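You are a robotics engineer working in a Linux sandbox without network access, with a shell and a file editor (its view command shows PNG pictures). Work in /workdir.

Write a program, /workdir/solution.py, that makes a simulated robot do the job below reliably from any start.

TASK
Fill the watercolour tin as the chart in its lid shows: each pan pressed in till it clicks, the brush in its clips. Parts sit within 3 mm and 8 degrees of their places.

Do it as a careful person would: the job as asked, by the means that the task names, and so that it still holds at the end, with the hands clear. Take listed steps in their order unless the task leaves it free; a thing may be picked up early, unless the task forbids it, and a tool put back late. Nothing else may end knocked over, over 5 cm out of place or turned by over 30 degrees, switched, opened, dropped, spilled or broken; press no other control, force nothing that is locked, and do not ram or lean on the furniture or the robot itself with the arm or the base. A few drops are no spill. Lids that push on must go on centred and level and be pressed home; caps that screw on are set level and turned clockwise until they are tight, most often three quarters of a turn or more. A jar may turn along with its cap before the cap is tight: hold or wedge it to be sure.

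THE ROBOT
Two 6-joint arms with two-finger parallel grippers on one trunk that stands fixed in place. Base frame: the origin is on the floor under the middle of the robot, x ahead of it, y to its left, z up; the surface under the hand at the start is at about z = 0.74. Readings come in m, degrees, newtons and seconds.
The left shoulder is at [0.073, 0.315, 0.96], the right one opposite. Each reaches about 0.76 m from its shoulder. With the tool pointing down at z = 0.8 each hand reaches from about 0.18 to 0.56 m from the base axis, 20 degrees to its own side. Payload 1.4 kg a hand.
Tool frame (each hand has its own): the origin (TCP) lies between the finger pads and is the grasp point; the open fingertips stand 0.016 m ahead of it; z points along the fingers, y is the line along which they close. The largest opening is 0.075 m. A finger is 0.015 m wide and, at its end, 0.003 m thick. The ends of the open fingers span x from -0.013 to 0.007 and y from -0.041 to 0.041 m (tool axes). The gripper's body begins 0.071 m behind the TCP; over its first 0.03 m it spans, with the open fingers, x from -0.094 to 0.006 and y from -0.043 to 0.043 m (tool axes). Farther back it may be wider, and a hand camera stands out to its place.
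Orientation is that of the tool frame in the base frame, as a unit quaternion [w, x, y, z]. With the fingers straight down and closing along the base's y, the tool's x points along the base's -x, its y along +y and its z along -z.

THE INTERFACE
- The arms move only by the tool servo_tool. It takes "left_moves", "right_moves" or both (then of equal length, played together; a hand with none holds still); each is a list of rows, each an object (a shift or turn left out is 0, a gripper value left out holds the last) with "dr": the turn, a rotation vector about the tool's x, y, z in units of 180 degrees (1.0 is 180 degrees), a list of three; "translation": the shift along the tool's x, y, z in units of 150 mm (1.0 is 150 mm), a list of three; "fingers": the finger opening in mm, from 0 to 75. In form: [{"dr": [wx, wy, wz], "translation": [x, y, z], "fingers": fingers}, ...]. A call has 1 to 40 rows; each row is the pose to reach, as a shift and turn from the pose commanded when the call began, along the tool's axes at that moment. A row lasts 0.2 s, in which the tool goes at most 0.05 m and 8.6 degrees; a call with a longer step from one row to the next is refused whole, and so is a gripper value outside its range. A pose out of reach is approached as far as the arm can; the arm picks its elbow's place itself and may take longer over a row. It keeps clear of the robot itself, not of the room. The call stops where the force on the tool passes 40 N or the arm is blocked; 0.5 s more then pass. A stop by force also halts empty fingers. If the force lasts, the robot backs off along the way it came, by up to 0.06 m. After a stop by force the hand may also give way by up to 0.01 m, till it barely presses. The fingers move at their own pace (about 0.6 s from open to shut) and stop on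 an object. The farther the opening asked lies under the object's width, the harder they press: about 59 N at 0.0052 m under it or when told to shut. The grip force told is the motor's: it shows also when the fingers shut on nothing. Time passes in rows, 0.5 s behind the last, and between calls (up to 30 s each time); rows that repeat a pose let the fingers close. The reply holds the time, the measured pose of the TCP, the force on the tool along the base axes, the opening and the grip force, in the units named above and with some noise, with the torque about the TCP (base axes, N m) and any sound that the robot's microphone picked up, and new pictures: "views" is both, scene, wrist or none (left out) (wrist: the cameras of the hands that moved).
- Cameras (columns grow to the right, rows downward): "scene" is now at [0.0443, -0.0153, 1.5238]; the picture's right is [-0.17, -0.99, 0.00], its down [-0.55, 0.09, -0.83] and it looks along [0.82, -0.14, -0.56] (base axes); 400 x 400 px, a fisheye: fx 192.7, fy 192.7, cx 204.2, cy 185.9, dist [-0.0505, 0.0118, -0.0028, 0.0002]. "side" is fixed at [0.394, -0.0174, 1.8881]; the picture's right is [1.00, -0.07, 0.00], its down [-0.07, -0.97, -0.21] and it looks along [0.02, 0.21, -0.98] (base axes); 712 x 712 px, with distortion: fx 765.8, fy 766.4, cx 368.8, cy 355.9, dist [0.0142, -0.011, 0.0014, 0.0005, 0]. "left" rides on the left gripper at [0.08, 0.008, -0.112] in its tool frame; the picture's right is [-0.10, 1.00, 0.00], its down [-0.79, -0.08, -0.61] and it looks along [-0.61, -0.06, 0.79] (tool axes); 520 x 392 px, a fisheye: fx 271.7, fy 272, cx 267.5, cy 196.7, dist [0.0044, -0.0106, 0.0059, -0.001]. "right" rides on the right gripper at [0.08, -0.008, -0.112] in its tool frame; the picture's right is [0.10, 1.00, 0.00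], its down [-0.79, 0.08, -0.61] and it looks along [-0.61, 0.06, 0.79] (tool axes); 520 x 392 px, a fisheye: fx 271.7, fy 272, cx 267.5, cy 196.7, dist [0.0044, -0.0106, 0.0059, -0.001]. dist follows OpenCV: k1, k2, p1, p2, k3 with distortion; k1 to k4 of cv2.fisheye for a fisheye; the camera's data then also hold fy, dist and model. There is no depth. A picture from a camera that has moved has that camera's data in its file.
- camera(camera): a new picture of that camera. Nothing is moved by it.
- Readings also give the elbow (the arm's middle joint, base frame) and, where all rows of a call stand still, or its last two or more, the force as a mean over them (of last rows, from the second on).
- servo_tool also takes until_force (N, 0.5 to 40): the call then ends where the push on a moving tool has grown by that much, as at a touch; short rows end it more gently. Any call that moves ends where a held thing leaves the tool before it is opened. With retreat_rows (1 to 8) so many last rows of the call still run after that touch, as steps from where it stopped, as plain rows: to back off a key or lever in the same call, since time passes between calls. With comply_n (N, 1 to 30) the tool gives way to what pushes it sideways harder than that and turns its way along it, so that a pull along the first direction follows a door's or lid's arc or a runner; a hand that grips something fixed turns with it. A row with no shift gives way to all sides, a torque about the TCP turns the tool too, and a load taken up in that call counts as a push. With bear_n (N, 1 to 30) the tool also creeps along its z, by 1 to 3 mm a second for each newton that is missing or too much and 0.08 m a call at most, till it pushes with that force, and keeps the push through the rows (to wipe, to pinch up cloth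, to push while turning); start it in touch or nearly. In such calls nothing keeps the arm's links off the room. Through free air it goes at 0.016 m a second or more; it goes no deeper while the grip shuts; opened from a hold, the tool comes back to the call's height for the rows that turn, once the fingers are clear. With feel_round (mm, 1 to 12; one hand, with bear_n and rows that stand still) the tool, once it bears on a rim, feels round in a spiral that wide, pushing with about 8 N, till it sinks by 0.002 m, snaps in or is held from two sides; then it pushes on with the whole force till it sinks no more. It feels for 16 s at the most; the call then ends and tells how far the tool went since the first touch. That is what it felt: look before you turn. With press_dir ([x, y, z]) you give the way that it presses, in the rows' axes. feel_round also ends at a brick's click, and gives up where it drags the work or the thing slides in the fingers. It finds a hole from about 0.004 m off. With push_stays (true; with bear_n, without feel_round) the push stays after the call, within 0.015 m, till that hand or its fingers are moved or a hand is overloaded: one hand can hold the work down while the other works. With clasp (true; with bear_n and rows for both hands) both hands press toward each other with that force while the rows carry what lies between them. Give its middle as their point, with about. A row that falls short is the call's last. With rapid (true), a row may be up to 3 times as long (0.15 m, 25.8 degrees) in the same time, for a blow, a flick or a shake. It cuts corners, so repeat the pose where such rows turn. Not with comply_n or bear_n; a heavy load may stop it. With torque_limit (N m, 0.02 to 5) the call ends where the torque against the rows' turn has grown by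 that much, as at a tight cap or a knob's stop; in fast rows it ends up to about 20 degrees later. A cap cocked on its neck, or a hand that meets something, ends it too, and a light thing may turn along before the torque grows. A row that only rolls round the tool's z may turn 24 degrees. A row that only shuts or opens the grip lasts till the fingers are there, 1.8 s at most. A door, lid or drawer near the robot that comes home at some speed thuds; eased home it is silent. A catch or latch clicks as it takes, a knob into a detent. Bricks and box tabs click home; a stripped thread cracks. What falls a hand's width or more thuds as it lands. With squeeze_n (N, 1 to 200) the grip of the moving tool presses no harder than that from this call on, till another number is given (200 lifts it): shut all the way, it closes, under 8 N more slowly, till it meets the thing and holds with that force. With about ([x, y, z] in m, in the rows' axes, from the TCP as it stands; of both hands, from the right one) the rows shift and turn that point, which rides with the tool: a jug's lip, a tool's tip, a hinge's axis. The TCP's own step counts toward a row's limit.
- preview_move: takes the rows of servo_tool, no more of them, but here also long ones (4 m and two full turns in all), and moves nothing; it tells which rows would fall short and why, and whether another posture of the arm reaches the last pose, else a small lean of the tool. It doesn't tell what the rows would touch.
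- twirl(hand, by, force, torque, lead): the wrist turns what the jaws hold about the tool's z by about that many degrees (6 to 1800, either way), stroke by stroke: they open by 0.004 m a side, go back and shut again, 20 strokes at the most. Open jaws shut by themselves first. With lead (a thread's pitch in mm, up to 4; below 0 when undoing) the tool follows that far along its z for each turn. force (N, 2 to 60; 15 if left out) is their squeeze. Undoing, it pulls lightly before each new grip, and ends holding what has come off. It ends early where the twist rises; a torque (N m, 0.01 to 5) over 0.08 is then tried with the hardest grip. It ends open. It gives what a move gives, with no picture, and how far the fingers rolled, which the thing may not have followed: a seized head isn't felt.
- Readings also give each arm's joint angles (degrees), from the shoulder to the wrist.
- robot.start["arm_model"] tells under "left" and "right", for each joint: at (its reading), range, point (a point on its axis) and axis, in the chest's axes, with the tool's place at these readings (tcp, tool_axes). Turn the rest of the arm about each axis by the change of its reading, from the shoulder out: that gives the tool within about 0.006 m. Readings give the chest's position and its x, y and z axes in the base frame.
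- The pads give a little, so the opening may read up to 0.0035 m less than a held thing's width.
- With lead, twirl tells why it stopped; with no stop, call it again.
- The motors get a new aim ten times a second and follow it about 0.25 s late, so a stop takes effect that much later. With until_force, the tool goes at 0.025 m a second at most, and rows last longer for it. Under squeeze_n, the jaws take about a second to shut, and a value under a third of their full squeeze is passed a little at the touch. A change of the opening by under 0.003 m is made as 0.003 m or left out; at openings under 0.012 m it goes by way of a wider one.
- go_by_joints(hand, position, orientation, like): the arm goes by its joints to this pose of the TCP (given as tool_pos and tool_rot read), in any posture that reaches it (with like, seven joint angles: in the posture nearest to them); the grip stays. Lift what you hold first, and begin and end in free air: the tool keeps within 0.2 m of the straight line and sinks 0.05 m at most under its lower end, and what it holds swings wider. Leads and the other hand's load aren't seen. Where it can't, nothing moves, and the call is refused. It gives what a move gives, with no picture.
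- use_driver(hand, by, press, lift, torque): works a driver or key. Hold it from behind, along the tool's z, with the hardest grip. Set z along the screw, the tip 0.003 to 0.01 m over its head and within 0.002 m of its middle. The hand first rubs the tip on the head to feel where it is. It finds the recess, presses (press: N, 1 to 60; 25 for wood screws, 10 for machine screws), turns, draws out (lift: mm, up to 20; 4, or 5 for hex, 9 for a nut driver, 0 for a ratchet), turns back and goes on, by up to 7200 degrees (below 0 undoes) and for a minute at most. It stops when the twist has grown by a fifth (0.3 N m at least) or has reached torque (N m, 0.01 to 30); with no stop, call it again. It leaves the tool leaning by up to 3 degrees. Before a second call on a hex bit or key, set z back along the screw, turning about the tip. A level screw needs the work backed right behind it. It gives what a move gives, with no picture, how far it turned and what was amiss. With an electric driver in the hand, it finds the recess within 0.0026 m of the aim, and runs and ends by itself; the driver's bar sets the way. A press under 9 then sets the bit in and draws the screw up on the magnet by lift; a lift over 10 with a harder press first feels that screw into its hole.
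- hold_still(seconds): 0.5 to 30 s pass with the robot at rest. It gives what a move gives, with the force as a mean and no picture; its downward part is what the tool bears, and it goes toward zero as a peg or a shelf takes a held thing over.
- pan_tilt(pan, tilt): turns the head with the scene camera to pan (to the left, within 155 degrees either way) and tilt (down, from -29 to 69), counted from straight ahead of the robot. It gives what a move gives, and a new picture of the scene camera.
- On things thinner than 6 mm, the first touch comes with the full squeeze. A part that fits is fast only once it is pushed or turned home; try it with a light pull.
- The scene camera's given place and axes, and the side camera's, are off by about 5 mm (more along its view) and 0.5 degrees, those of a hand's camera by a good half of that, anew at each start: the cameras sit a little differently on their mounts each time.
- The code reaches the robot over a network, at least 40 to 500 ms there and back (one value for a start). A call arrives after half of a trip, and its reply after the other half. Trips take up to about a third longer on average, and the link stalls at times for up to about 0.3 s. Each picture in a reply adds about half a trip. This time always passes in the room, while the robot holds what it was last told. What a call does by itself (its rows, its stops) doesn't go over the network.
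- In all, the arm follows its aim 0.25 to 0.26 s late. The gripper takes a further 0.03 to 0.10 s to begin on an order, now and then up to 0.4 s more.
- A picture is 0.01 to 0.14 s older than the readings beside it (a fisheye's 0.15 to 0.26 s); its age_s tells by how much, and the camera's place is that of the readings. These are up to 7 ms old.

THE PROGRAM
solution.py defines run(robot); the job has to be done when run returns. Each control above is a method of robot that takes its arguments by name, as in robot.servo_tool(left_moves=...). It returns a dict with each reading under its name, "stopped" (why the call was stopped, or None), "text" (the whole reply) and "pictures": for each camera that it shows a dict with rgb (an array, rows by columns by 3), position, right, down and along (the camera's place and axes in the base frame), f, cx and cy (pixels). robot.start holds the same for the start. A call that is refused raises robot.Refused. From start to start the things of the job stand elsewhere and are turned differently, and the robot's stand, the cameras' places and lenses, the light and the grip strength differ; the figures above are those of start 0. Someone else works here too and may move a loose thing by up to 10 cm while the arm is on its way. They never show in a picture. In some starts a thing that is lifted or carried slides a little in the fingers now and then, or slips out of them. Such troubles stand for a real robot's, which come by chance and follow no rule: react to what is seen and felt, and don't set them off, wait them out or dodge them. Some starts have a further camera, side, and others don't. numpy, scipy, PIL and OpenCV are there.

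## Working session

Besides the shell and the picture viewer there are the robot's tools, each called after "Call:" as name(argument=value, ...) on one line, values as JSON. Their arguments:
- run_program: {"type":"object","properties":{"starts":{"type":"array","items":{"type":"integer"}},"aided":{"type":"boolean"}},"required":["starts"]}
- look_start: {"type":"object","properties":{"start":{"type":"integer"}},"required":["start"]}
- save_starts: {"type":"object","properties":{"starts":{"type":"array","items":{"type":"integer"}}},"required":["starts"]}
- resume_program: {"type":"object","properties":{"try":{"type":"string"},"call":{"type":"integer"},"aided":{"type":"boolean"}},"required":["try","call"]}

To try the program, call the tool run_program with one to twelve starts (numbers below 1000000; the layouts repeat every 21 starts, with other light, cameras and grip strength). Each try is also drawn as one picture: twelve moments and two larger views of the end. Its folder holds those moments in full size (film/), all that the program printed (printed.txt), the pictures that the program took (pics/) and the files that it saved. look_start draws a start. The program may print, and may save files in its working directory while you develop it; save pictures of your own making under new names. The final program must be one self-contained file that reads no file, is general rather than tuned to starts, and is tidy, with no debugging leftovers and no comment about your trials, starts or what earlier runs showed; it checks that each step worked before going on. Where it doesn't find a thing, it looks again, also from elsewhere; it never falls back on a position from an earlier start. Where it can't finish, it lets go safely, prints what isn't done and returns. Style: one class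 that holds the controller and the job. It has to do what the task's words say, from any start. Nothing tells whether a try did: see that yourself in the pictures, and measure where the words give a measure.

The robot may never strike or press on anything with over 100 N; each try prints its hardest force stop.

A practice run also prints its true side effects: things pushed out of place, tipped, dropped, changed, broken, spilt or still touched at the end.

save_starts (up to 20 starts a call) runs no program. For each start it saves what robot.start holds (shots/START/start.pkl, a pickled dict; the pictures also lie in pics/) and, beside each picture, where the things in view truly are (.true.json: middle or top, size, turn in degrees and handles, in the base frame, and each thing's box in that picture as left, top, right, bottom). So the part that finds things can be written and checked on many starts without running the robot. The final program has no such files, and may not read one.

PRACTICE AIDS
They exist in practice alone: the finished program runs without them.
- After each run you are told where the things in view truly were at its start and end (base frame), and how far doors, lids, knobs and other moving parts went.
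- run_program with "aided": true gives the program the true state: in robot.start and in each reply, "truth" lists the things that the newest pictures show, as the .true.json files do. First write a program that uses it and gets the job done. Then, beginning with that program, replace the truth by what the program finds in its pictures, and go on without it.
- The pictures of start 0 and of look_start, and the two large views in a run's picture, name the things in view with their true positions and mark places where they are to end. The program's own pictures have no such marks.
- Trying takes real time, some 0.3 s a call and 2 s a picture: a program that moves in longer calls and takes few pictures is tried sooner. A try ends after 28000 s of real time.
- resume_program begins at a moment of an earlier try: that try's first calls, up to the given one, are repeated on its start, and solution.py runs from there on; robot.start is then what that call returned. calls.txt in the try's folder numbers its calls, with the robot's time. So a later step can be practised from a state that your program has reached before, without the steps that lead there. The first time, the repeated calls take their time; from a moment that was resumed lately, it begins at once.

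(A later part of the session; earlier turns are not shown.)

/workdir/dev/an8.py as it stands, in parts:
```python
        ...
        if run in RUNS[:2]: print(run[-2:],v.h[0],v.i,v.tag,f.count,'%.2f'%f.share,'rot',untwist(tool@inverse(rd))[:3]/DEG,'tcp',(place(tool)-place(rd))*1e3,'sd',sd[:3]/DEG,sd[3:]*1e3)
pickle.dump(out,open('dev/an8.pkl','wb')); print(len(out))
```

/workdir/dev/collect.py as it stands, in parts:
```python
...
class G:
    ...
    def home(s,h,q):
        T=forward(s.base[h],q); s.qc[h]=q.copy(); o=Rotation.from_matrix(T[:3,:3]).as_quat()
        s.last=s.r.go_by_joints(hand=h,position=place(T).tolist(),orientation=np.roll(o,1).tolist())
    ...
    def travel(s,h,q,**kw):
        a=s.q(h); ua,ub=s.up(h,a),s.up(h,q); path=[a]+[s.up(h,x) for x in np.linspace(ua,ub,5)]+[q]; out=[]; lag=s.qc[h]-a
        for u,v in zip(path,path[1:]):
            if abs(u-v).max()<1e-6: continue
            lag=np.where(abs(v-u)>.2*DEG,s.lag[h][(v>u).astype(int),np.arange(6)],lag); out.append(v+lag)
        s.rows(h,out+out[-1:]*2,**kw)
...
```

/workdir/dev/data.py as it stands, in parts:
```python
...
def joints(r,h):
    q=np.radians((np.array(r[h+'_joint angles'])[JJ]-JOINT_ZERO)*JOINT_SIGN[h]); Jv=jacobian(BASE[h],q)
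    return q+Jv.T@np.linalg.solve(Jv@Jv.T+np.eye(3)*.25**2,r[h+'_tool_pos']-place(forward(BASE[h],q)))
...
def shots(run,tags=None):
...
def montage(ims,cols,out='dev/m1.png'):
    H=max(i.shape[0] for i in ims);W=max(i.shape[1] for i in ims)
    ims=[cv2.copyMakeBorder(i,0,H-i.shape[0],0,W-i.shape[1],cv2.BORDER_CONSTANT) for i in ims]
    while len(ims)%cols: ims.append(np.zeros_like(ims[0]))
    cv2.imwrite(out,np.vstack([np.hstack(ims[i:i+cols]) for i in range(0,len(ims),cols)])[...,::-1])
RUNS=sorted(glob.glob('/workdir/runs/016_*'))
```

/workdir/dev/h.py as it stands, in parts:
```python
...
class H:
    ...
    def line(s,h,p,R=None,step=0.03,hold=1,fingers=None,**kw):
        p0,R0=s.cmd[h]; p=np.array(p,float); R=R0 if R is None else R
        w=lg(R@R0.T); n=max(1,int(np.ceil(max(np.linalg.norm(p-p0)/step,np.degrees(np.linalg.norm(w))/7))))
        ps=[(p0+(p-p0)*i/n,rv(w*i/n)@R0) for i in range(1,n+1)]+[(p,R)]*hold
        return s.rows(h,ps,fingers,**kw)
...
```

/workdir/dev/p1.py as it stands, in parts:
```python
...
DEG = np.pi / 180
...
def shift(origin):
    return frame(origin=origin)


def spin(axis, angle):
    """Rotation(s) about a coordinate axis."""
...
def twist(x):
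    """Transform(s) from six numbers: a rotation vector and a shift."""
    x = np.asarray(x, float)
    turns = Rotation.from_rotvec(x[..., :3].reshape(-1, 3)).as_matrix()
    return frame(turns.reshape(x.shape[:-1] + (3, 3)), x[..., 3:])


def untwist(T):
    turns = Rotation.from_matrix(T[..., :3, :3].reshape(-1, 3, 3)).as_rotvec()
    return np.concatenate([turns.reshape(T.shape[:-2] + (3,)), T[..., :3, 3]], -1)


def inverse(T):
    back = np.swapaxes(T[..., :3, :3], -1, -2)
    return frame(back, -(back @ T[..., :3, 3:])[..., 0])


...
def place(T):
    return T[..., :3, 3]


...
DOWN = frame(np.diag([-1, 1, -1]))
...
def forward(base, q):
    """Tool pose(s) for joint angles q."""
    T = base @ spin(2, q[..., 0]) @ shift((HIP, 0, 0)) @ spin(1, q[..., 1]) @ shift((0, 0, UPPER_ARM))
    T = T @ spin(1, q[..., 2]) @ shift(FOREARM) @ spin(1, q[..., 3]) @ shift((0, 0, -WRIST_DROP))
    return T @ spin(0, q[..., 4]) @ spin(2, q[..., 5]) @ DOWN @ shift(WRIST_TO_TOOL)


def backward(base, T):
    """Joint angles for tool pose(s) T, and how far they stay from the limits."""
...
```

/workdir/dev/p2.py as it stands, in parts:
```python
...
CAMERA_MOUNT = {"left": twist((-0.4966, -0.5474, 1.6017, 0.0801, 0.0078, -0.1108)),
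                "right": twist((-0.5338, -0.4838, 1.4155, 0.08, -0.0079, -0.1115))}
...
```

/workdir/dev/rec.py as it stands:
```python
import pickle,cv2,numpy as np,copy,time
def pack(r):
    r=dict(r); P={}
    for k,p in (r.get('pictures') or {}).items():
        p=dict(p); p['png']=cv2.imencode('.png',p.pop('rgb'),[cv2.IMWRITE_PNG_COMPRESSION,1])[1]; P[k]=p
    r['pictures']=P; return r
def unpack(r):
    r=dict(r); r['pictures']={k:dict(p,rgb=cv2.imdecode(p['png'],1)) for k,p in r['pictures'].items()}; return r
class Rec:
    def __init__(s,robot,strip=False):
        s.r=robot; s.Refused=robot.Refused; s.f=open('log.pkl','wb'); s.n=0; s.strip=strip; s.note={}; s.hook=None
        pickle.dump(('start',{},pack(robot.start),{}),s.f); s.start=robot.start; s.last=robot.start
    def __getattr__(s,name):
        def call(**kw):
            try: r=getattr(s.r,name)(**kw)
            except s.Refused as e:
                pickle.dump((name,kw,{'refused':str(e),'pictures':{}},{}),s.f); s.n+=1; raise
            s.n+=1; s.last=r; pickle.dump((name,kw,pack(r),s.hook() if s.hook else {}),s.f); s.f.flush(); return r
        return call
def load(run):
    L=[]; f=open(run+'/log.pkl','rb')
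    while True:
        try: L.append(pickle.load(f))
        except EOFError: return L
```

View /workdir/start0/pics/000_scene.png

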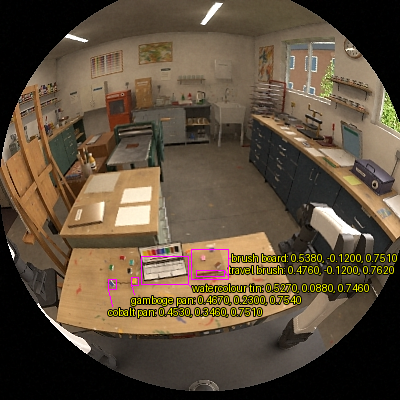

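```bash
cd /workdir; cat > dev/v1.py <<'EOF'
from data import *
ims=[]
for run in RUNS:
    v=shots(run,('scene',))[0]
    ims.append(cv2.resize(v.rgb[110:270,70:340],None,fx=2.4,fy=2.4,interpolation=cv2.INTER_CUBIC))
montage(ims,2,'dev/m1.png')
V=shots(RUNS[0],('survey','close'))
montage([v.rgb for v in V[:9]],3,'dev/m2.png')
print([(v.tag,v.h) for v in V])
EOF
python3 dev/v1.py
```

```text
[('survey', 'left'), ('survey', 'left'), ('survey', 'left'), ('close', 'left'), ('close', 'left'), ('close', 'left'), ('close', 'left'), ('close', 'left'), ('survey', 'right'), ('survey', 'right'), ('survey', 'right'), ('close', 'right'), ('close', 'right'), ('close', 'right'), ('close', 'right'), ('close', 'right'), ('close', 'right')]
```

View /workdir/dev/m1.png

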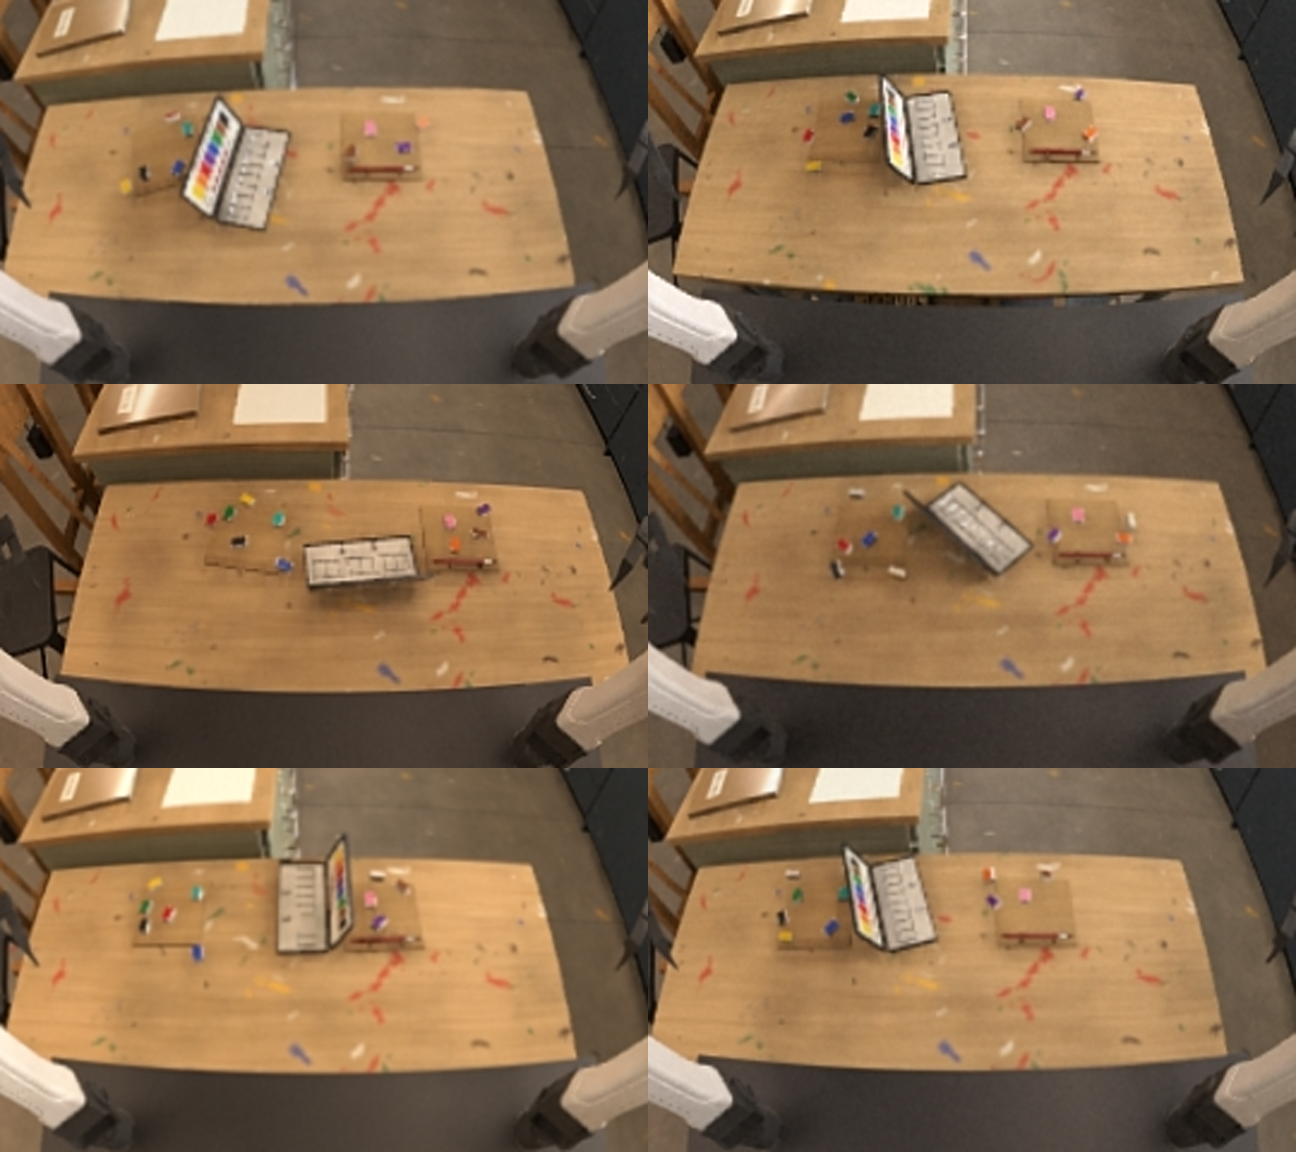

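View /workdir/dev/m2.png

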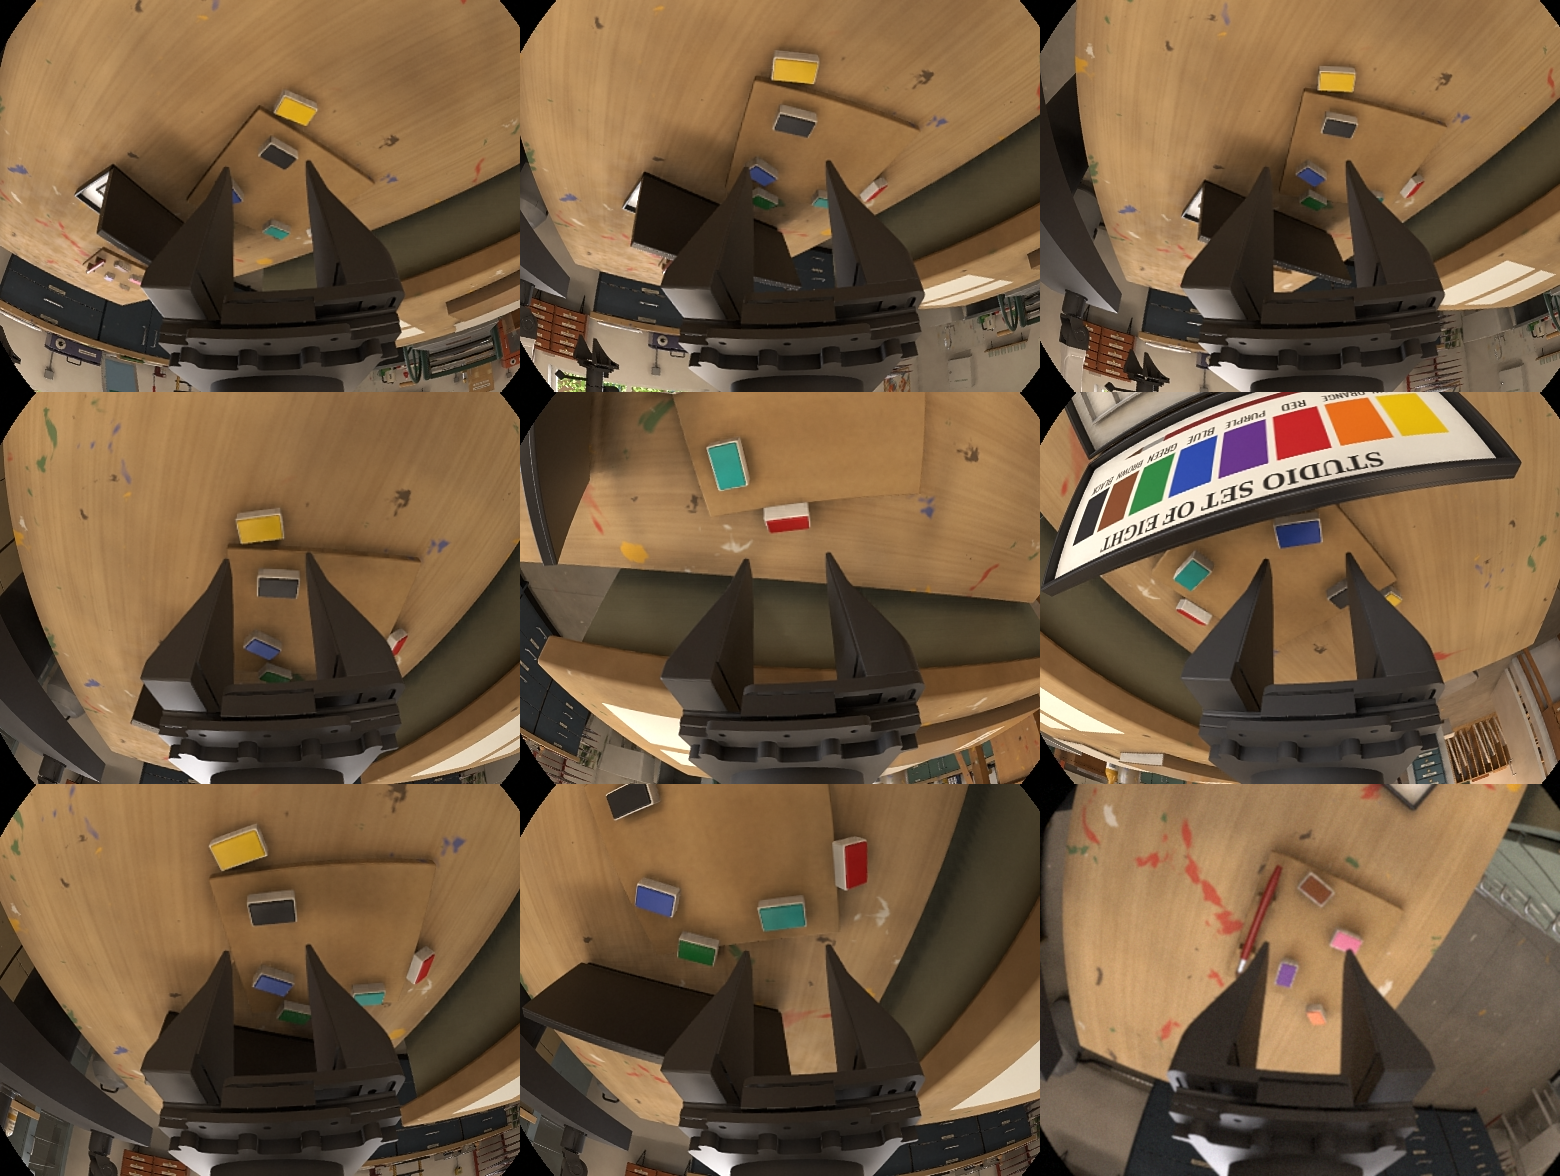

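```bash
cd /workdir; cat > dev/he1.py <<'EOF'
from data import *
from scipy.optimize import least_squares as LS
O=pickle.load(open('dev/an8.pkl','rb'))
keys=sorted({(o['run'],o['h']) for o in O}); print(len(keys),[sum((o['run'],o['h'])==k for o in O) for k in keys])
def fit(name,glob_n,model,jsd=2,msd=(.4,3),tinsd=(.3,.6)):
    nper=12
    runs=sorted({k[0] for k in keys})
    def res(x,show=False):
        g=x[:glob_n]; P=x[glob_n:glob_n+nper*len(keys)].reshape(-1,nper); out=[];E=[]
        for o in O:
            p=P[keys.index((o['run'],o['h']))]
            cam=model(o,g,p)
            d=untwist(inverse(o['rel'])@inverse(cam)@o['tin'])
            C=np.linalg.inv(o['S'])*1+np.diag([.25*DEG]*3+[.0006]*3)**2
            out.append(np.linalg.solve(np.linalg.cholesky(C),d))
            true=o['tin']@inverse(o['rel'])@inverse(CAMERA_MOUNT[o['h']]); mod=cam@inverse(CAMERA_MOUNT[o['h']])
            E.append(np.r_[untwist(true@inverse(mod))[:3]/DEG,(place(true)-place(mod))*1e3])
        if show: return np.array(E),g,P
        return np.concatenate(out+[(P/np.r_[[jsd]*6,[msd[0]]*3,[msd[1]]*3]).ravel(),g/30])
    r=LS(res,np.zeros(glob_n+nper*len(keys)),loss='soft_l1',max_nfev=12)
    E,g,P=res(r.x,True); print(name,'cost %.0f'%r.cost,'rms',E.std(0),'med',np.median(abs(E),0),'\n g',g); return E,g,P
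def mount(o,p): return CAMERA_MOUNT[o['h']]@twist(np.r_[p[6:9]*DEG,p[9:]*1e-3])
def m0(o,g,p): return forward(BASE[o['h']],o['q']+p[:6]*DEG)@mount(o,p)
def grav(q):
    a=q[1]; b=q[1]+q[2]; c=b+q[3]
    return np.array([np.sin(a),np.cos(b-.24),np.sin(c)])
def m1(o,g,p):
    s=np.clip(o['lag']/DEG/np.array([.4,1.3,.8,1,.8,.8]),-1,1); G=grav(o['q'])
    dq=p[:6]+g[:6]*s+np.r_[0,g[6]*G[0]+g[7]*G[1],g[8]*G[1],g[9]*G[2],g[10]*np.sin(o['q'][4]),0]+g[11:17]
    return forward(BASE[o['h']],o['q']+dq*DEG)@mount(o,p)
E,g,P=fit('offsets',0,m0); print(P)
E,g,P=fit('play+grav',17,m1); print(P)
EOF
time python3 dev/he1.py
```

```text
12 [8, 10, 7, 11, 8, 13, 4, 14, 12, 8, 6, 14]
offsets cost 573 rms [0.46 0.31 0.25 1.71 2.16 1.33] med [0.18 0.19 0.19 0.74 1.11 0.58] 
 g []
[[ 0.47  1.19 -1.61  2.38 -0.1  -3.2   0.   -0.07  0.28 -0.17  1.37 -1.36]
 [ 0.92 -0.2   0.37 -1.48 -1.37 -2.39 -0.13 -0.42 -0.31  1.16  0.67 -1.09]
 [ 0.32 -2.17  3.75 -3.4  -1.86  1.22 -0.31  0.48 -0.4   1.56 -1.66 -4.83]
 [-0.97  1.28 -0.83  1.69  1.16 -0.75 -0.54 -0.71  0.57 -2.07  2.46  0.88]
 [ 0.36  0.64 -0.5   0.41 -0.15 -0.15  0.03  0.18 -0.01  0.66  1.69 -1.76]
 [-1.53 -0.37  0.61 -0.37  2.7  -1.33  0.08  0.27  0.07  1.04  1.39 -0.43]
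 [ 0.73  0.17  0.28 -0.07 -0.83 -0.64  0.36 -0.15 -0.26  0.74 -0.36 -0.78]
 [-0.14  0.73 -0.52  0.46 -0.8   1.31  0.09  0.16  0.32 -1.16  3.55 -1.29]
 [ 1.55  2.25 -2.91  5.22 -1.26  0.19 -0.22  0.31  0.31  0.14  5.99  1.16]
 [ 0.92 -0.81  1.52 -1.73 -0.66 -1.23 -0.21 -1.02  1.38 -2.19 -2.65 -2.78]
 [-0.03  0.14 -0.61  1.11  0.41  1.16 -0.03  0.11  0.01 -0.26  0.86  0.7 ]
 [-0.9   0.2  -0.24  0.74  1.67  0.63  0.   -0.14  0.1  -1.03  0.31 -4.53]]
play+grav cost 463 rms [0.45 0.26 0.19 1.36 2.3  1.38] med [0.19 0.13 0.13 0.56 0.92 0.57] 
 g [-0.17 -0.03 -0.02 -0.12 -0.1  -0.1   0.43  0.24 -0.57 -1.28  0.04  0.15 -0.35  0.24  0.47 -0.02 -0.37]
[[ 0.31  1.24 -2.03  2.48  0.05 -3.06 -0.07 -0.01 -0.03  0.71  0.16 -0.05]
 [ 0.74 -0.6   0.67 -1.89 -1.34 -2.14 -0.18 -0.3  -0.38  1.28 -0.3   0.07]
 [-0.07 -2.18  3.21 -3.04 -1.19  1.06 -0.22  0.59 -1.52  1.51 -2.67 -3.41]
 [-1.2   0.79 -0.6   1.19  1.12 -0.46 -0.47 -0.49  0.55 -1.44  0.6   1.9 ]
 [ 0.23  0.36 -0.46  0.05 -0.06  0.16  0.16  0.04  0.    0.03  0.75 -0.62]
 [-1.68 -0.46  0.65 -0.38  2.85 -0.84  0.17  0.08 -0.09  0.87  0.69 -0.33]
 [ 0.56  0.07  0.26 -0.27 -0.82 -0.27  0.26 -0.06 -0.32  0.74  0.28  0.54]
 [-0.27  0.27 -0.55  0.36 -0.73  1.72  0.24  0.24  0.28 -1.05  1.74  1.26]
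 [ 1.37  1.77 -2.65  4.26 -1.17  0.2   0.26  0.26 -0.13  0.93  3.88  1.29]
 [ 1.21 -1.08  1.71 -2.72 -0.63  0.53 -0.11 -2.46  2.42 -3.24 -3.72 -2.47]
 [-0.16 -0.37  0.03  0.3   0.63  1.7   0.19 -0.14  0.08 -1.12  0.24  1.13]
 [-0.96 -0.13 -0.05  0.3   1.5   0.92 -0.09 -0.08  0.12 -0.87 -0.79 -3.07]]
real	2m0.274s
user	2m2.444s
sys	0m0.108s
```

```bash
cd /workdir; cat > dev/lag1.py <<'EOF'
from data import *
D=[]
for run in RUNS:
    L=rec.load(run); prev={}
    for i,(n,kw,r,x) in enumerate(L):
        if n!='servo_tool': continue
        h='left' if 'left_moves' in kw else 'right'; q=joints(r,h); qc=x['qc'][h]
        if h in prev:
            rows=kw[h+'_moves']; T0=forward(BASE[h],prev[h][1]); T=T0@twist(np.array([np.r_[np.multiply(w['dr'],np.pi),np.multiply(w['translation'],.15)] for w in rows]))
            Q=np.vstack([prev[h][1],backward(BASE[h],T)[0]]); d=np.diff(Q,axis=0); last=np.zeros(6); 
            for row in d: last=np.where(abs(row)>.02*DEG,row,last)
            D.append(dict(run=run[-2:],h=h,tag=x['tag'],q=q,lag=qc-q,dq=q-prev[h][0],last=last,n=len(rows),qc=qc,dqc=qc-prev[h][1]))
        prev[h]=(q,qc)
pickle.dump(D,open('dev/lag1.pkl','wb'))
import matplotlib; matplotlib.use('Agg')
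EOF
python3 dev/lag1.py 2>&1 | tail -1
cat > dev/lag2.py <<'EOF'
from data import *
D=pickle.load(open('dev/lag1.pkl','rb'))
for run in ('27','30','36'):
  for h in ('left','right'):
    print('==',run,h)
    for d in [d for d in D if d['run']==run and d['h']==h and d['tag'] in('step','well')][:10]:
        print(d['tag'][0],d['n'],'q',np.round(d['q']/DEG).astype(int),'dq',np.clip(d['dq']/DEG,-9,9),'lag',d['lag']/DEG)
EOF
python3 dev/lag2.py
```

```text
ModuleNotFoundError: No module named 'matplotlib'
== 27 left
w 20 q [-25  40   6 -64   4  12] dq [ 1.09  4.77  2.29 -9.    9.   -9.  ] lag [ 0.57  1.12 -0.18 -0.85  1.08 -0.78]
s 3 q [-25  39   4 -63   5  11] dq [ 0.08 -0.18 -1.95  0.43  0.79 -0.5 ] lag [ 0.83 -1.53 -0.65  0.86  0.92 -1.09]
s 5 q [-25  40   5 -64   4  12] dq [-0.59  0.48  0.97 -0.92 -0.49  0.9 ] lag [-0.24  1.36  0.92 -1.11 -1.61  0.52]
s 3 q [-25  40   5 -64   4  12] dq [ 0.48 -0.2  -0.07  0.83 -0.11 -0.4 ] lag [ 0.59 -1.61 -0.04  1.2  -1.01 -0.78]
s 5 q [-24  40   5 -64   5  11] dq [ 0.23 -0.01  0.26 -0.23  0.21 -0.5 ] lag [ 0.54 -1.96  0.87 -1.35 -0.28 -0.77]
w 12 q [-23  56 -27 -38   2  10] dq [ 1.78  9.   -9.    9.   -2.81 -0.8 ] lag [ 0.23  1.83 -1.03  0.95 -0.92 -0.46]
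s 3 q [-23  56 -26 -39   2  11] dq [-0.38  0.14  1.04 -1.03  0.31  0.7 ] lag [-0.39  1.78  0.03 -0.94  0.87  0.76]
s 5 q [-23  56 -27 -38   2  11] dq [-0.16 -0.06 -1.47  0.91 -0.32 -0.2 ] lag [-0.45  1.75 -1.11  1.07 -0.9  -1.04]
s 3 q [-23  56 -27 -37   2  11] dq [ 0.33  0.17  0.38  0.9   0.31 -0.3 ] lag [ 0.44  1.58  1.09  1.05  0.69 -0.78]
s 5 q [-23  56 -28 -37   2  11] dq [ 0.32 -0.26 -0.88  0.5  -0.29  0.4 ] lag [ 0.51 -1.34 -0.52  0.67 -0.92  0.57]
== 27 right
w 31 q [ 59  71 -57 -15   1 109] dq [-6.9  9.  -9.   9.   9.   9. ] lag [-0.36  0.53  1.49  0.4   0.94  0.79]
s 3 q [ 59  71 -55 -15   0 109] dq [-0.24 -0.27  2.08  0.04 -0.71  0.41] lag [-0.42 -2.2   1.22  1.12 -1.07  0.66]
s 5 q [ 60  71 -55 -15   1 107] dq [ 0.59  0.1  -0.18 -0.07  0.7  -1.61] lag [ 0.29 -2.16  1.69 -2.25  1.15 -0.71]
s 3 q [ 59  71 -55 -15   1 108] dq [-0.41 -0.   -0.12  0.07  0.5   1.  ] lag [-0.34 -2.74  1.81 -1.49  0.91  0.78]
s 5 q [ 60  71 -54 -16   1 108] dq [ 0.55 -0.17  0.72 -1.29 -0.18  0.  ] lag [ 0.28 -1.73  1.13 -1.63  0.16 -0.03]
w 32 q [ 55  70 -50 -35 -31 -63] dq [-5.31 -0.88  4.31 -9.   -9.   -9.  ] lag [-0.28  0.4   1.35 -1.34 -0.93 -0.57]
s 3 q [ 55  70 -50 -34 -32 -62] dq [ 0.91 -0.13 -0.11  0.11 -0.6   0.6 ] lag [ 0.16 -2.1   1.5  -0.25 -1.3   0.94]
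s 5 q [ 54  70 -49 -35 -32 -62] dq [-1.05 -0.08  0.51 -0.7   0.09 -0.4 ] lag [-0.36 -2.22  0.94 -1.22  0.92 -0.77]
s 3 q [ 54  70 -48 -34 -32 -62] dq [-0.31 -0.22  1.08  0.89  0.4   0.3 ] lag [-0.27 -2.18  0.18  1.11  1.09  0.64]
s 5 q [ 55  69 -51 -34 -32 -63] dq [ 0.94 -0.02 -2.2  -0.09  0.11 -1.  ] lag [ 0.22 -2.16 -0.04 -1.54  0.98 -0.39]
== 30 left
w 12 q [-43  57 -28 -32  -3 -41] dq [-2.76 -1.39  9.   -8.6   1.48  9.  ] lag [-0.36  1.37  0.1  -1.2   0.99  0.83]
s 3 q [-44  57 -30 -31  -2 -41] dq [-0.67 -0.19 -1.6   0.59  0.51 -0.4 ] lag [-0.17 -1.44 -0.04  0.61  1.09 -1.09]
s 5 q [-43  57 -30 -31  -3 -41] dq [ 1.    0.08  0.1   0.21 -0.5   0.4 ] lag [ 0.3  -0.12  1.05  1.08 -0.92  0.94]
s 3 q [-43  58 -29 -31  -3 -41] dq [-0.4   0.71  0.31 -0.3   0.3   0.1 ] lag [-0.6   1.32  1.3  -1.35  0.68  0.85]
s 5 q [-43  58 -29 -31  -3 -41] dq [ 0.41 -0.12 -0.07  0.04 -0.29  0.1 ] lag [ 0.29 -2.28  1.36 -1.75 -0.85  0.98]
w 12 q [-44  56 -26 -45 -13 -38] dq [-1.75 -1.68  3.26 -9.   -9.    2.8 ] lag [-0.19  1.54  0.12 -1.3  -0.92  0.8 ]
s 3 q [-44  56 -27 -45 -13 -38] dq [ 0.77 -0.13 -0.58  0.04  0.22  0.3 ] lag [ 0.25 -1.66 -0.93 -0.14  0.75  0.96]
s 5 q [-44  56 -27 -45 -14 -39] dq [-0.61  0.22 -0.21 -0.02 -1.1  -1.2 ] lag [-0.46  1.88 -1.19 -0.13 -0.97 -0.83]
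s 3 q [-44  56 -27 -46 -13 -38] dq [ 0.39 -0.18  0.02 -0.49  0.5   0.5 ] lag [ 0.24 -1.37 -0.16 -1.29  1.19  1.2 ]
s 5 q [-44  56 -28 -45 -13 -38] dq [-0.35  0.19 -0.89  0.52 -0.02  0.31] lag [-0.39  1.44 -0.72  1.05  1.07  0.99]
== 30 right
w 11 q [ 17  36  12 -54  31  77] dq [ 6.57 -0.47  9.   -9.    9.   -9.  ] lag [ 0.26  1.19  0.68 -1.27  0.97 -0.55]
s 3 q [ 16  36  10 -54  30  78] dq [-0.93 -0.16 -1.63 -0.6  -0.51  0.7 ] lag [-0.3  -1.65  0.06 -1.33 -1.11  0.88]
s 5 q [ 16  36  12 -53  31  79] dq [ 0.62 -0.05  1.46  1.43  0.6   0.89] lag [ 0.6  -2.14  0.97  0.99  0.87  0.51]
s 3 q [ 17  36  11 -53  31  78] dq [ 0.14  0.03 -1.1  -0.71 -0.03 -1.1 ] lag [ 0.46 -1.61 -0.55 -0.97 -0.05 -1.05]
s 5 q [ 16  36  12 -54  30  78] dq [-0.33 -0.03  1.06 -0.72 -0.37 -0.1 ] lag [-0.24 -1.58  0.67 -0.67 -1.22 -1.04]
w 12 q [ 30  40   5 -57  25  64] dq [ 9.    4.27 -7.14 -2.52 -4.81 -9.  ] lag [ 0.2   0.76 -0.74 -0.55 -1.04 -0.91]
s 3 q [ 29  40   5 -55  25  64] dq [-0.24 -0.19  0.15  2.04  0.09 -0.6 ] lag [-0.37 -2.05  1.21  0.66 -0.17 -1.09]
s 5 q [ 30  40   4 -56  25  64] dq [ 0.31 -0.06 -0.39 -1.31 -0.3   0.6 ] lag [ 0.38 -2.12 -0.93 -1.28 -0.98  0.78]
s 3 q [ 29  39   5 -56  25  64] dq [-0.47 -0.05  0.87  0.   -0.48 -0.1 ] lag [-0.4  -2.13  0.73 -0.08 -1.06 -0.8 ]
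s 5 q [ 29  39   5 -55  26  64] dq [ 0.38 -0.35 -0.06  0.72  0.99  0.1 ] lag [ 0.3  -2.01 -1.25  1.25  0.98 -0.05]
== 36 left
w 16 q [-31  62 -39 -45  14  30] dq [-2.83  9.   -9.    9.    9.    9.  ] lag [-0.01  2.13 -0.49  0.22  0.19  0.82]
s 3 q [-31  64 -39 -45  15  30] dq [ 0.44  1.44  0.02 -0.01  0.51 -0.2 ] lag [ 0.33  1.15  1.02 -1.44  0.65 -0.7 ]
s 5 q [-30  63 -39 -45  13  30] dq [ 0.46 -0.13  0.29 -0.09 -1.51  0.1 ] lag [ 0.41 -2.41  1.8  -1.5  -1.43  0.92]
s 3 q [-31  63 -39 -45  14  31] dq [-0.53 -0.11  0.3  -0.19  0.82  0.79] lag [-0.64 -2.07  1.5  -1.89  0.36  0.96]
s 5 q [-30  63 -39 -45  13  30] dq [ 0.43 -0.09  0.12 -0.08 -0.42 -0.4 ] lag [ 0.39 -1.97  0.88 -1.81 -1.56 -1.18]
w 12 q [-34  50 -13 -65  19  31] dq [-3.74 -9.    9.   -9.    5.42  1.  ] lag [-0.22  1.53  0.45 -0.5   0.26  0.8 ]
s 3 q [-34  50 -13 -65  18  31] dq [-0.05 -0.12 -0.12  0.29 -0.61 -0.5 ] lag [-0.66  0.15 -1.45  1.23 -2.02 -0.57]
s 5 q [-34  50 -13 -65  18  31] dq [-0.09  0.2  -0.    0.2   0.1  -0.1 ] lag [-0.52  1.87  1.17  2.01 -0.18 -0.97]
s 4 q [-33  50 -13 -65  19  32] dq [ 0.78 -0.38  0.02  0.21  0.59  1.  ] lag [ 0.31 -1.18 -1.55  1.03  1.02  0.84]
s 5 q [-34  50 -13 -64  18  32] dq [-0.29 -0.03 -0.12  0.59 -0.8   0.4 ] lag [-0.24 -1.59 -1.58  1.54 -0.92  0.96]
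== 36 right
w 12 q [ 41  52 -16 -65 -22 -34] dq [-7.89 -1.3   9.   -9.   -6.8   9.  ] lag [-0.25  1.59  1.4  -0.62  0.07  1.05]
s 3 q [ 42  52 -16 -64 -20 -34] dq [ 0.44  0.19  0.08  0.88  1.81 -0.  ] lag [ 0.31  1.44  1.35  1.38  1.01 -0.01]
s 5 q [ 41  52 -16 -64 -20 -34] dq [-0.39 -0.09 -0.01 -0.11  0.1   0.1 ] lag [-0.52 -1.52  1.01 -1.39  1.05  0.95]
s 3 q [ 42  52 -16 -63 -21 -34] dq [ 1.06 -0.08  0.06  0.7  -1.12  0.1 ] lag [ 0.13 -1.79  1.27  0.93 -0.79  0.85]
s 5 q [ 41  52 -16 -64 -20 -33] dq [-1.05  0.17  0.05 -0.78  0.92  0.9 ] lag [-0.65  1.6   1.21 -1.5   0.63  0.75]
w 12 q [ 39  63 -43 -33  -8 -37] dq [-2.64  9.   -9.    9.    9.   -3.5 ] lag [ 0.17  1.91  0.65  0.49  0.81 -0.57]
s 3 q [ 39  63 -41 -34  -8 -37] dq [ 0.81  0.24  2.   -1.22  0.8  -0.7 ] lag [ 0.36  1.63  0.75 -1.17  0.95 -0.54]
s 5 q [ 39  64 -41 -34  -8 -36] dq [-0.32  0.37 -0.41  0.41 -0.51  1.  ] lag [-0.32  1.28 -0.95  1.75 -1.38  1.09]
s 3 q [ 39  63 -41 -34  -8 -36] dq [ 0.32 -0.27  0.31 -0.11  0.51  0.5 ] lag [ 0.36 -1.73  0.84  1.41  0.8   0.78]
s 5 q [ 39  64 -41 -34  -8 -37] dq [-0.31  0.19  0.01  0.22 -0.5  -1.5 ] lag [-0.33  1.38  1.12  1.2  -1.62 -0.81]
```

```bash
cd /workdir; cat > dev/exp1.py <<'EOF'
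from collect import *
def run(robot):
    g=G(robot)
    for h,sg in(('left',1),('right',-1)):
        g.home(h,g.q(h)); 
        p=(.33,sg*.3,.80) if h=='left' else (.5,-.33,.80)
        q,m=backward(g.base[h],shift(p)@DOWN@spin(1,-15*DEG)); g.tag='go'; g.travel(h,q,fingers=40)
        for j,A in enumerate((1.2,2.8,2.2,2.2,2,1.8)):
            g.tag='loop%d'%j
            c=g.q(h)+g.lag[h].mean(0); g.rows(h,list(np.linspace(g.qc[h],c,7)[1:])+[c]*2)
            for a in np.r_[np.linspace(0,A,7)[1:],np.linspace(A,-A,13)[1:],np.linspace(-A,0,4)[1:]]:
                g.rows(h,[c+np.eye(6)[j]*a*DEG]*2)
            g.tag='rev%d'%j
            for n in(1,1,1,3,3,8,8):
                a=A if g.qc[h][j]<=c[j]+1e-6 else -A; t=c+np.eye(6)[j]*a*DEG
                g.rows(h,list(np.linspace(g.qc[h],t,n+1)[1:])+[t]*2)
            g.tag='hold%d'%j; g.rows(h,[g.qc[h]]*20)
EOF
cat > solution.py <<'EOF'
import sys
sys.path.insert(0,'/workdir/dev')
import rec,exp1
def run(robot): exp1.run(rec.Rec(robot))
EOF
```

```text
(no output)
```

Call:
run_program(starts=[0,21])

```text
start 0: the program ran to its end; ended at 606 s after 364 calls; force stops 0; side effects: none; picture: runs/017_start0/film.png
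truly, at the start (base frame, m): watercolour tin middle [0.527, 0.088, 0.746], turned -85.0 degrees; travel brush middle [0.476, -0.12, 0.762], turned -90.0 degrees; gamboge pan middle [0.467, 0.23, 0.754], turned -91.0 degrees; cadmium pan middle [0.622, -0.039, 0.746], turned 25.0 degrees; crimson pan middle [0.606, 0.304, 0.754], turned 168.0 degrees; mauve pan middle [0.61, -0.154, 0.754], turned -4.0 degrees; cobalt pan middle [0.453, 0.346, 0.751], turned 128.0 degrees; viridian pan middle [0.546, 0.358, 0.754], turned 85.0 degrees; umber pan middle [0.517, -0.163, 0.754], turned 36.0 degrees; lampblack pan middle [0.525, 0.258, 0.754], turned -85.0 degrees; brush board middle [0.538, -0.12, 0.751], turned -90.0 degrees; rose pan middle [0.568, -0.101, 0.754], turned -90.0 degrees
truly, at the end (base frame, m): watercolour tin middle [0.527, 0.088, 0.746], turned -85.0 degrees; travel brush middle [0.476, -0.12, 0.762], turned -90.0 degrees; gamboge pan middle [0.467, 0.23, 0.754], turned -91.0 degrees; cadmium pan middle [0.622, -0.039, 0.746], turned 25.0 degrees; crimson pan middle [0.606, 0.304, 0.754], turned 168.0 degrees; mauve pan middle [0.61, -0.154, 0.754], turned -4.0 degrees; cobalt pan middle [0.453, 0.346, 0.751], turned 128.0 degrees; viridian pan middle [0.546, 0.358, 0.754], turned 85.0 degrees; umber pan middle [0.517, -0.163, 0.754], turned 36.0 degrees; lampblack pan middle [0.525, 0.258, 0.754], turned -85.0 degrees; brush board middle [0.538, -0.12, 0.751], turned -90.0 degrees; pan board middle [0.538, 0.3, 0.744], turned -90.0 degrees; rose pan middle [0.568, -0.101, 0.754], turned -90.0 degrees; turquoise pan middle [0.575, 0.25, 0.754], turned -90.0 degrees; watercolour tin lid middle [0.597, 0.094, 0.795], turned to 112.0 degrees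 (shut 0.0, open 112.0)
truly, parts that move: watercolour tin lid turns from 0 (shut) to 112 (open) degrees: 112 at the start, 112 to 112 on the way, 112 at the end

start 21: the program ran to its end; ended at 480 s after 364 calls; force stops 0; side effects: none; picture: runs/017_start21/film.png
truly, at the start (base frame, m): watercolour tin middle [0.527, 0.088, 0.746], turned -85.0 degrees; travel brush middle [0.476, -0.12, 0.762], turned -90.0 degrees; gamboge pan middle [0.467, 0.23, 0.754], turned -91.0 degrees; cadmium pan middle [0.622, -0.039, 0.746], turned 25.0 degrees; crimson pan middle [0.606, 0.304, 0.754], turned 168.0 degrees; mauve pan middle [0.61, -0.154, 0.754], turned -4.0 degrees; cobalt pan middle [0.453, 0.346, 0.751], turned 128.0 degrees; viridian pan middle [0.546, 0.358, 0.754], turned 85.0 degrees; umber pan middle [0.517, -0.163, 0.754], turned 36.0 degrees; lampblack pan middle [0.525, 0.258, 0.754], turned -85.0 degrees; pan board middle [0.538, 0.3, 0.744], turned -90.0 degrees; turquoise pan middle [0.575, 0.25, 0.754], turned -90.0 degrees; watercolour tin lid middle [0.597, 0.094, 0.795], turned to 112.0 degrees (shut 0.0, open 112.0); brush board middle [0.538, -0.12, 0.751], turned -90.0 degrees; rose pan middle [0.568, -0.101, 0.754], turned -90.0 degrees
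truly, at the end (base frame, m): watercolour tin middle [0.527, 0.088, 0.746], turned -85.0 degrees; travel brush middle [0.476, -0.12, 0.762], turned -90.0 degrees; gamboge pan middle [0.467, 0.23, 0.754], turned -91.0 degrees; cadmium pan middle [0.622, -0.039, 0.746], turned 25.0 degrees; crimson pan middle [0.606, 0.304, 0.754], turned 168.0 degrees; mauve pan middle [0.61, -0.154, 0.754], turned -4.0 degrees; cobalt pan middle [0.453, 0.346, 0.751], turned 128.0 degrees; viridian pan middle [0.546, 0.358, 0.754], turned 85.0 degrees; umber pan middle [0.517, -0.163, 0.754], turned 36.0 degrees; lampblack pan middle [0.525, 0.258, 0.754], turned -85.0 degrees; brush board middle [0.538, -0.12, 0.751], turned -90.0 degrees; pan board middle [0.538, 0.3, 0.744], turned -90.0 degrees; rose pan middle [0.568, -0.101, 0.754], turned -90.0 degrees; turquoise pan middle [0.575, 0.25, 0.754], turned -90.0 degrees; watercolour tin lid middle [0.597, 0.094, 0.795], turned to 112.0 degrees (shut 0.0, open 112.0)
truly, parts that move: watercolour tin lid turns from 0 (shut) to 112 (open) degrees: 112 at the start, 112 to 112 on the way, 112 at the end
```

```bash
cd /workdir; cat > dev/lag3.py <<'EOF'
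from data import *
import sys
im=np.full((4*260,6*260,3),255,np.uint8)
for a,run in enumerate(('runs/017_start0','runs/017_start21')):
  L=rec.load(run)
  for b,h in enumerate(('left','right')):
    for j in range(6):
        S=[(x['tag'],x['qc'][h],joints(r,h)) for n,kw,r,x in L if h+'_moves' in kw and x['tag'][-1]==str(j)]
        c=S[0][1][j]; P=np.array([(s[1][j]-c,s[1][j]-s[2][j]) for s in S])/DEG; Q=np.array([s[2] for s in S])/DEG
        o=np.array([130+260*j,130+260*(2*a+b)]); pt=lambda p:tuple((o+np.array([p[0]-p[1],-p[1]])*[60,50]).astype(int).tolist())
        for k in range(-2,3): cv2.line(im,(int(o[0]-125),int(o[1]+50*k)),(int(o[0]+125),int(o[1]+50*k)),(220,220,220))
        for k in range(len(S)):
            if S[k][0][0]=='l' and k: cv2.line(im,pt(P[k-1]),pt(P[k]),(0,0,0))
            cv2.circle(im,pt(P[k]),2,{'l':(0,0,0),'r':(0,0,255),'h':(0,200,0)}[S[k][0][0]],-1)
        print(run[-2:],h[0],j,'rev lag',P[22:,1],'others moved',np.ptp(Q[:22],axis=0),np.ptp(Q[22:],axis=0))
cv2.imwrite('dev/m1.png',im)
EOF
python3 dev/lag3.py
```

```text
t0 l 0 rev lag [ 0.48 -0.32  0.29 -0.48  0.28 -0.58  0.46  0.39] others moved [1.39 0.09 0.19 0.04 0.04 0.11] [1.81 0.02 0.05 0.03 0.04 0.1 ]
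t0 l 1 rev lag [ 0.8  -0.91  0.61 -1.38  0.99 -1.39  0.72  0.7 ] others moved [0.25 2.99 0.06 0.31 0.21 0.11] [0.2  4.08 0.12 0.3  0.09 0.11]
t0 l 2 rev lag [ 0.45 -0.84  0.24 -1.13  1.03 -1.11  0.45  0.42] others moved [0.29 0.12 2.21 0.1  0.13 0.1 ] [0.22 0.1  3.32 0.12 0.12 0.11]
t0 l 3 rev lag [ 1.41 -1.39  1.71 -1.19  1.8  -0.9   1.61  1.59] others moved [0.23 0.07 0.08 1.63 0.12 0.01] [0.11 0.04 0.03 2.1  0.11 0.  ]
t0 l 4 rev lag [ 0.97 -0.98  0.86 -1.33  0.86 -1.15  0.74  0.66] others moved [0.22 0.03 0.02 0.1  2.22 0.11] [0.19 0.04 0.05 0.1  2.36 0.11]
t0 l 5 rev lag [ 0.2 -0.7  0.6 -0.7  0.5 -0.9  0.7  0.7] others moved [0.3  0.04 0.1  0.11 0.12 1.9 ] [0.18 0.11 0.11 0.04 0.02 2.7 ]
t0 r 0 rev lag [ 0.38 -0.27  0.21 -0.38  0.3  -0.4   0.55  0.51] others moved [1.49 0.04 0.12 0.12 0.03 0.01] [1.91 0.12 0.12 0.11 0.11 0.1 ]
t0 r 1 rev lag [ 1.33 -1.68  1.2  -1.81  1.51 -1.87  1.61  1.55] others moved [0.21 1.72 0.14 0.04 0.11 0.01] [0.13 2.72 0.1  0.11 0.11 0.01]
t0 r 2 rev lag [ 0.16 -0.13  0.46 -0.72  0.28 -1.34  0.48  0.45] others moved [0.19 0.06 2.61 0.09 0.12 0.1 ] [0.18 0.11 4.11 0.03 0.11 0.  ]
t0 r 3 rev lag [ 1.48 -0.87  2.03 -1.1   1.3  -0.6   1.51  1.5 ] others moved [0.18 0.05 0.1  2.21 0.12 0.01] [0.11 0.04 0.09 2.51 0.03 0.01]
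t0 r 4 rev lag [ 0.84 -0.95  0.75 -0.85  0.66 -1.14  0.83  0.83] others moved [0.13 0.04 0.05 0.04 2.32 0.11] [0.07 0.05 0.09 0.12 2.49 0.11]
t0 r 5 rev lag [ 0.6 -1.2  0.8 -1.3  0.8 -1.2  0.7  0.7] others moved [0.15 0.03 0.13 0.1  0.02 1.71] [0.07 0.06 0.09 0.05 0.03 1.8 ]
21 l 0 rev lag [ 0.37 -0.58  0.29 -0.49  0.39 -0.49  0.48  0.39] others moved [1.32 0.04 0.1  0.05 0.04 0.1 ] [1.62 0.11 0.11 0.03 0.03 0.1 ]
21 l 1 rev lag [ 0.82 -0.9   0.89 -1.26  0.79 -1.7   0.91  0.83] others moved [0.12 3.18 0.12 0.32 0.21 0.1 ] [0.29 3.9  0.12 0.31 0.03 0.11]
21 l 2 rev lag [ 1.15 -0.45  1.05 -0.89  1.26 -0.85  0.78  0.74] others moved [0.12 0.09 2.71 0.12 0.13 0.1 ] [0.3  0.05 3.22 0.1  0.11 0.1 ]
21 l 3 rev lag [ 1.1  -1.5   1.39 -1.3   1.4  -1.61  1.3   1.3 ] others moved [0.2  0.04 0.13 1.91 0.12 0.01] [0.21 0.02 0.02 2.   0.11 0.01]
21 l 4 rev lag [ 0.75 -0.84  1.25 -1.06  1.06 -1.23  0.96  0.95] others moved [0.22 0.04 0.11 0.13 1.73 0.01] [0.23 0.03 0.05 0.1  2.41 0.01]
21 l 5 rev lag [ 0.6 -0.9  0.7 -0.7  0.9 -1.   0.9  0.8] others moved [0.27 0.05 0.07 0.06 0.05 2.2 ] [0.18 0.02 0.1  0.02 0.03 2.3 ]
21 r 0 rev lag [ 0.31 -0.28  0.22 -0.42  0.28 -0.48  0.4   0.36] others moved [1.57 0.1  0.22 0.09 0.03 0.1 ] [1.9  0.08 0.17 0.09 0.02 0.01]
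21 r 1 rev lag [ 1.42 -1.7   1.22 -2.17  1.45 -2.08  1.34  1.32] others moved [0.15 1.6  0.13 0.13 0.1  0.01] [0.13 2.68 0.04 0.07 0.02 0.01]
21 r 2 rev lag [ 0.78 -0.68  0.82 -0.44  0.81 -0.94  0.86  0.79] others moved [0.14 0.09 2.81 0.13 0.03 0.01] [0.2  0.09 3.19 0.19 0.1  0.01]
21 r 3 rev lag [ 1.4  -1.21  1.69 -0.41  1.46 -1.    1.5   1.48] others moved [0.13 0.06 0.07 2.18 0.12 0.01] [0.16 0.04 0.12 2.58 0.1  0.01]
21 r 4 rev lag [ 0.75 -1.35  0.76 -1.16  0.95 -1.05  0.75  0.75] others moved [0.13 0.03 0.04 0.1  2.12 0.1 ] [0.1  0.05 0.01 0.03 2.2  0.  ]
21 r 5 rev lag [ 1.   -1.1   0.9  -1.4   1.   -1.4   0.5   0.49] others moved [0.11 0.03 0.08 0.02 0.12 1.3 ] [0.12 0.04 0.09 0.03 0.03 2.01]
```

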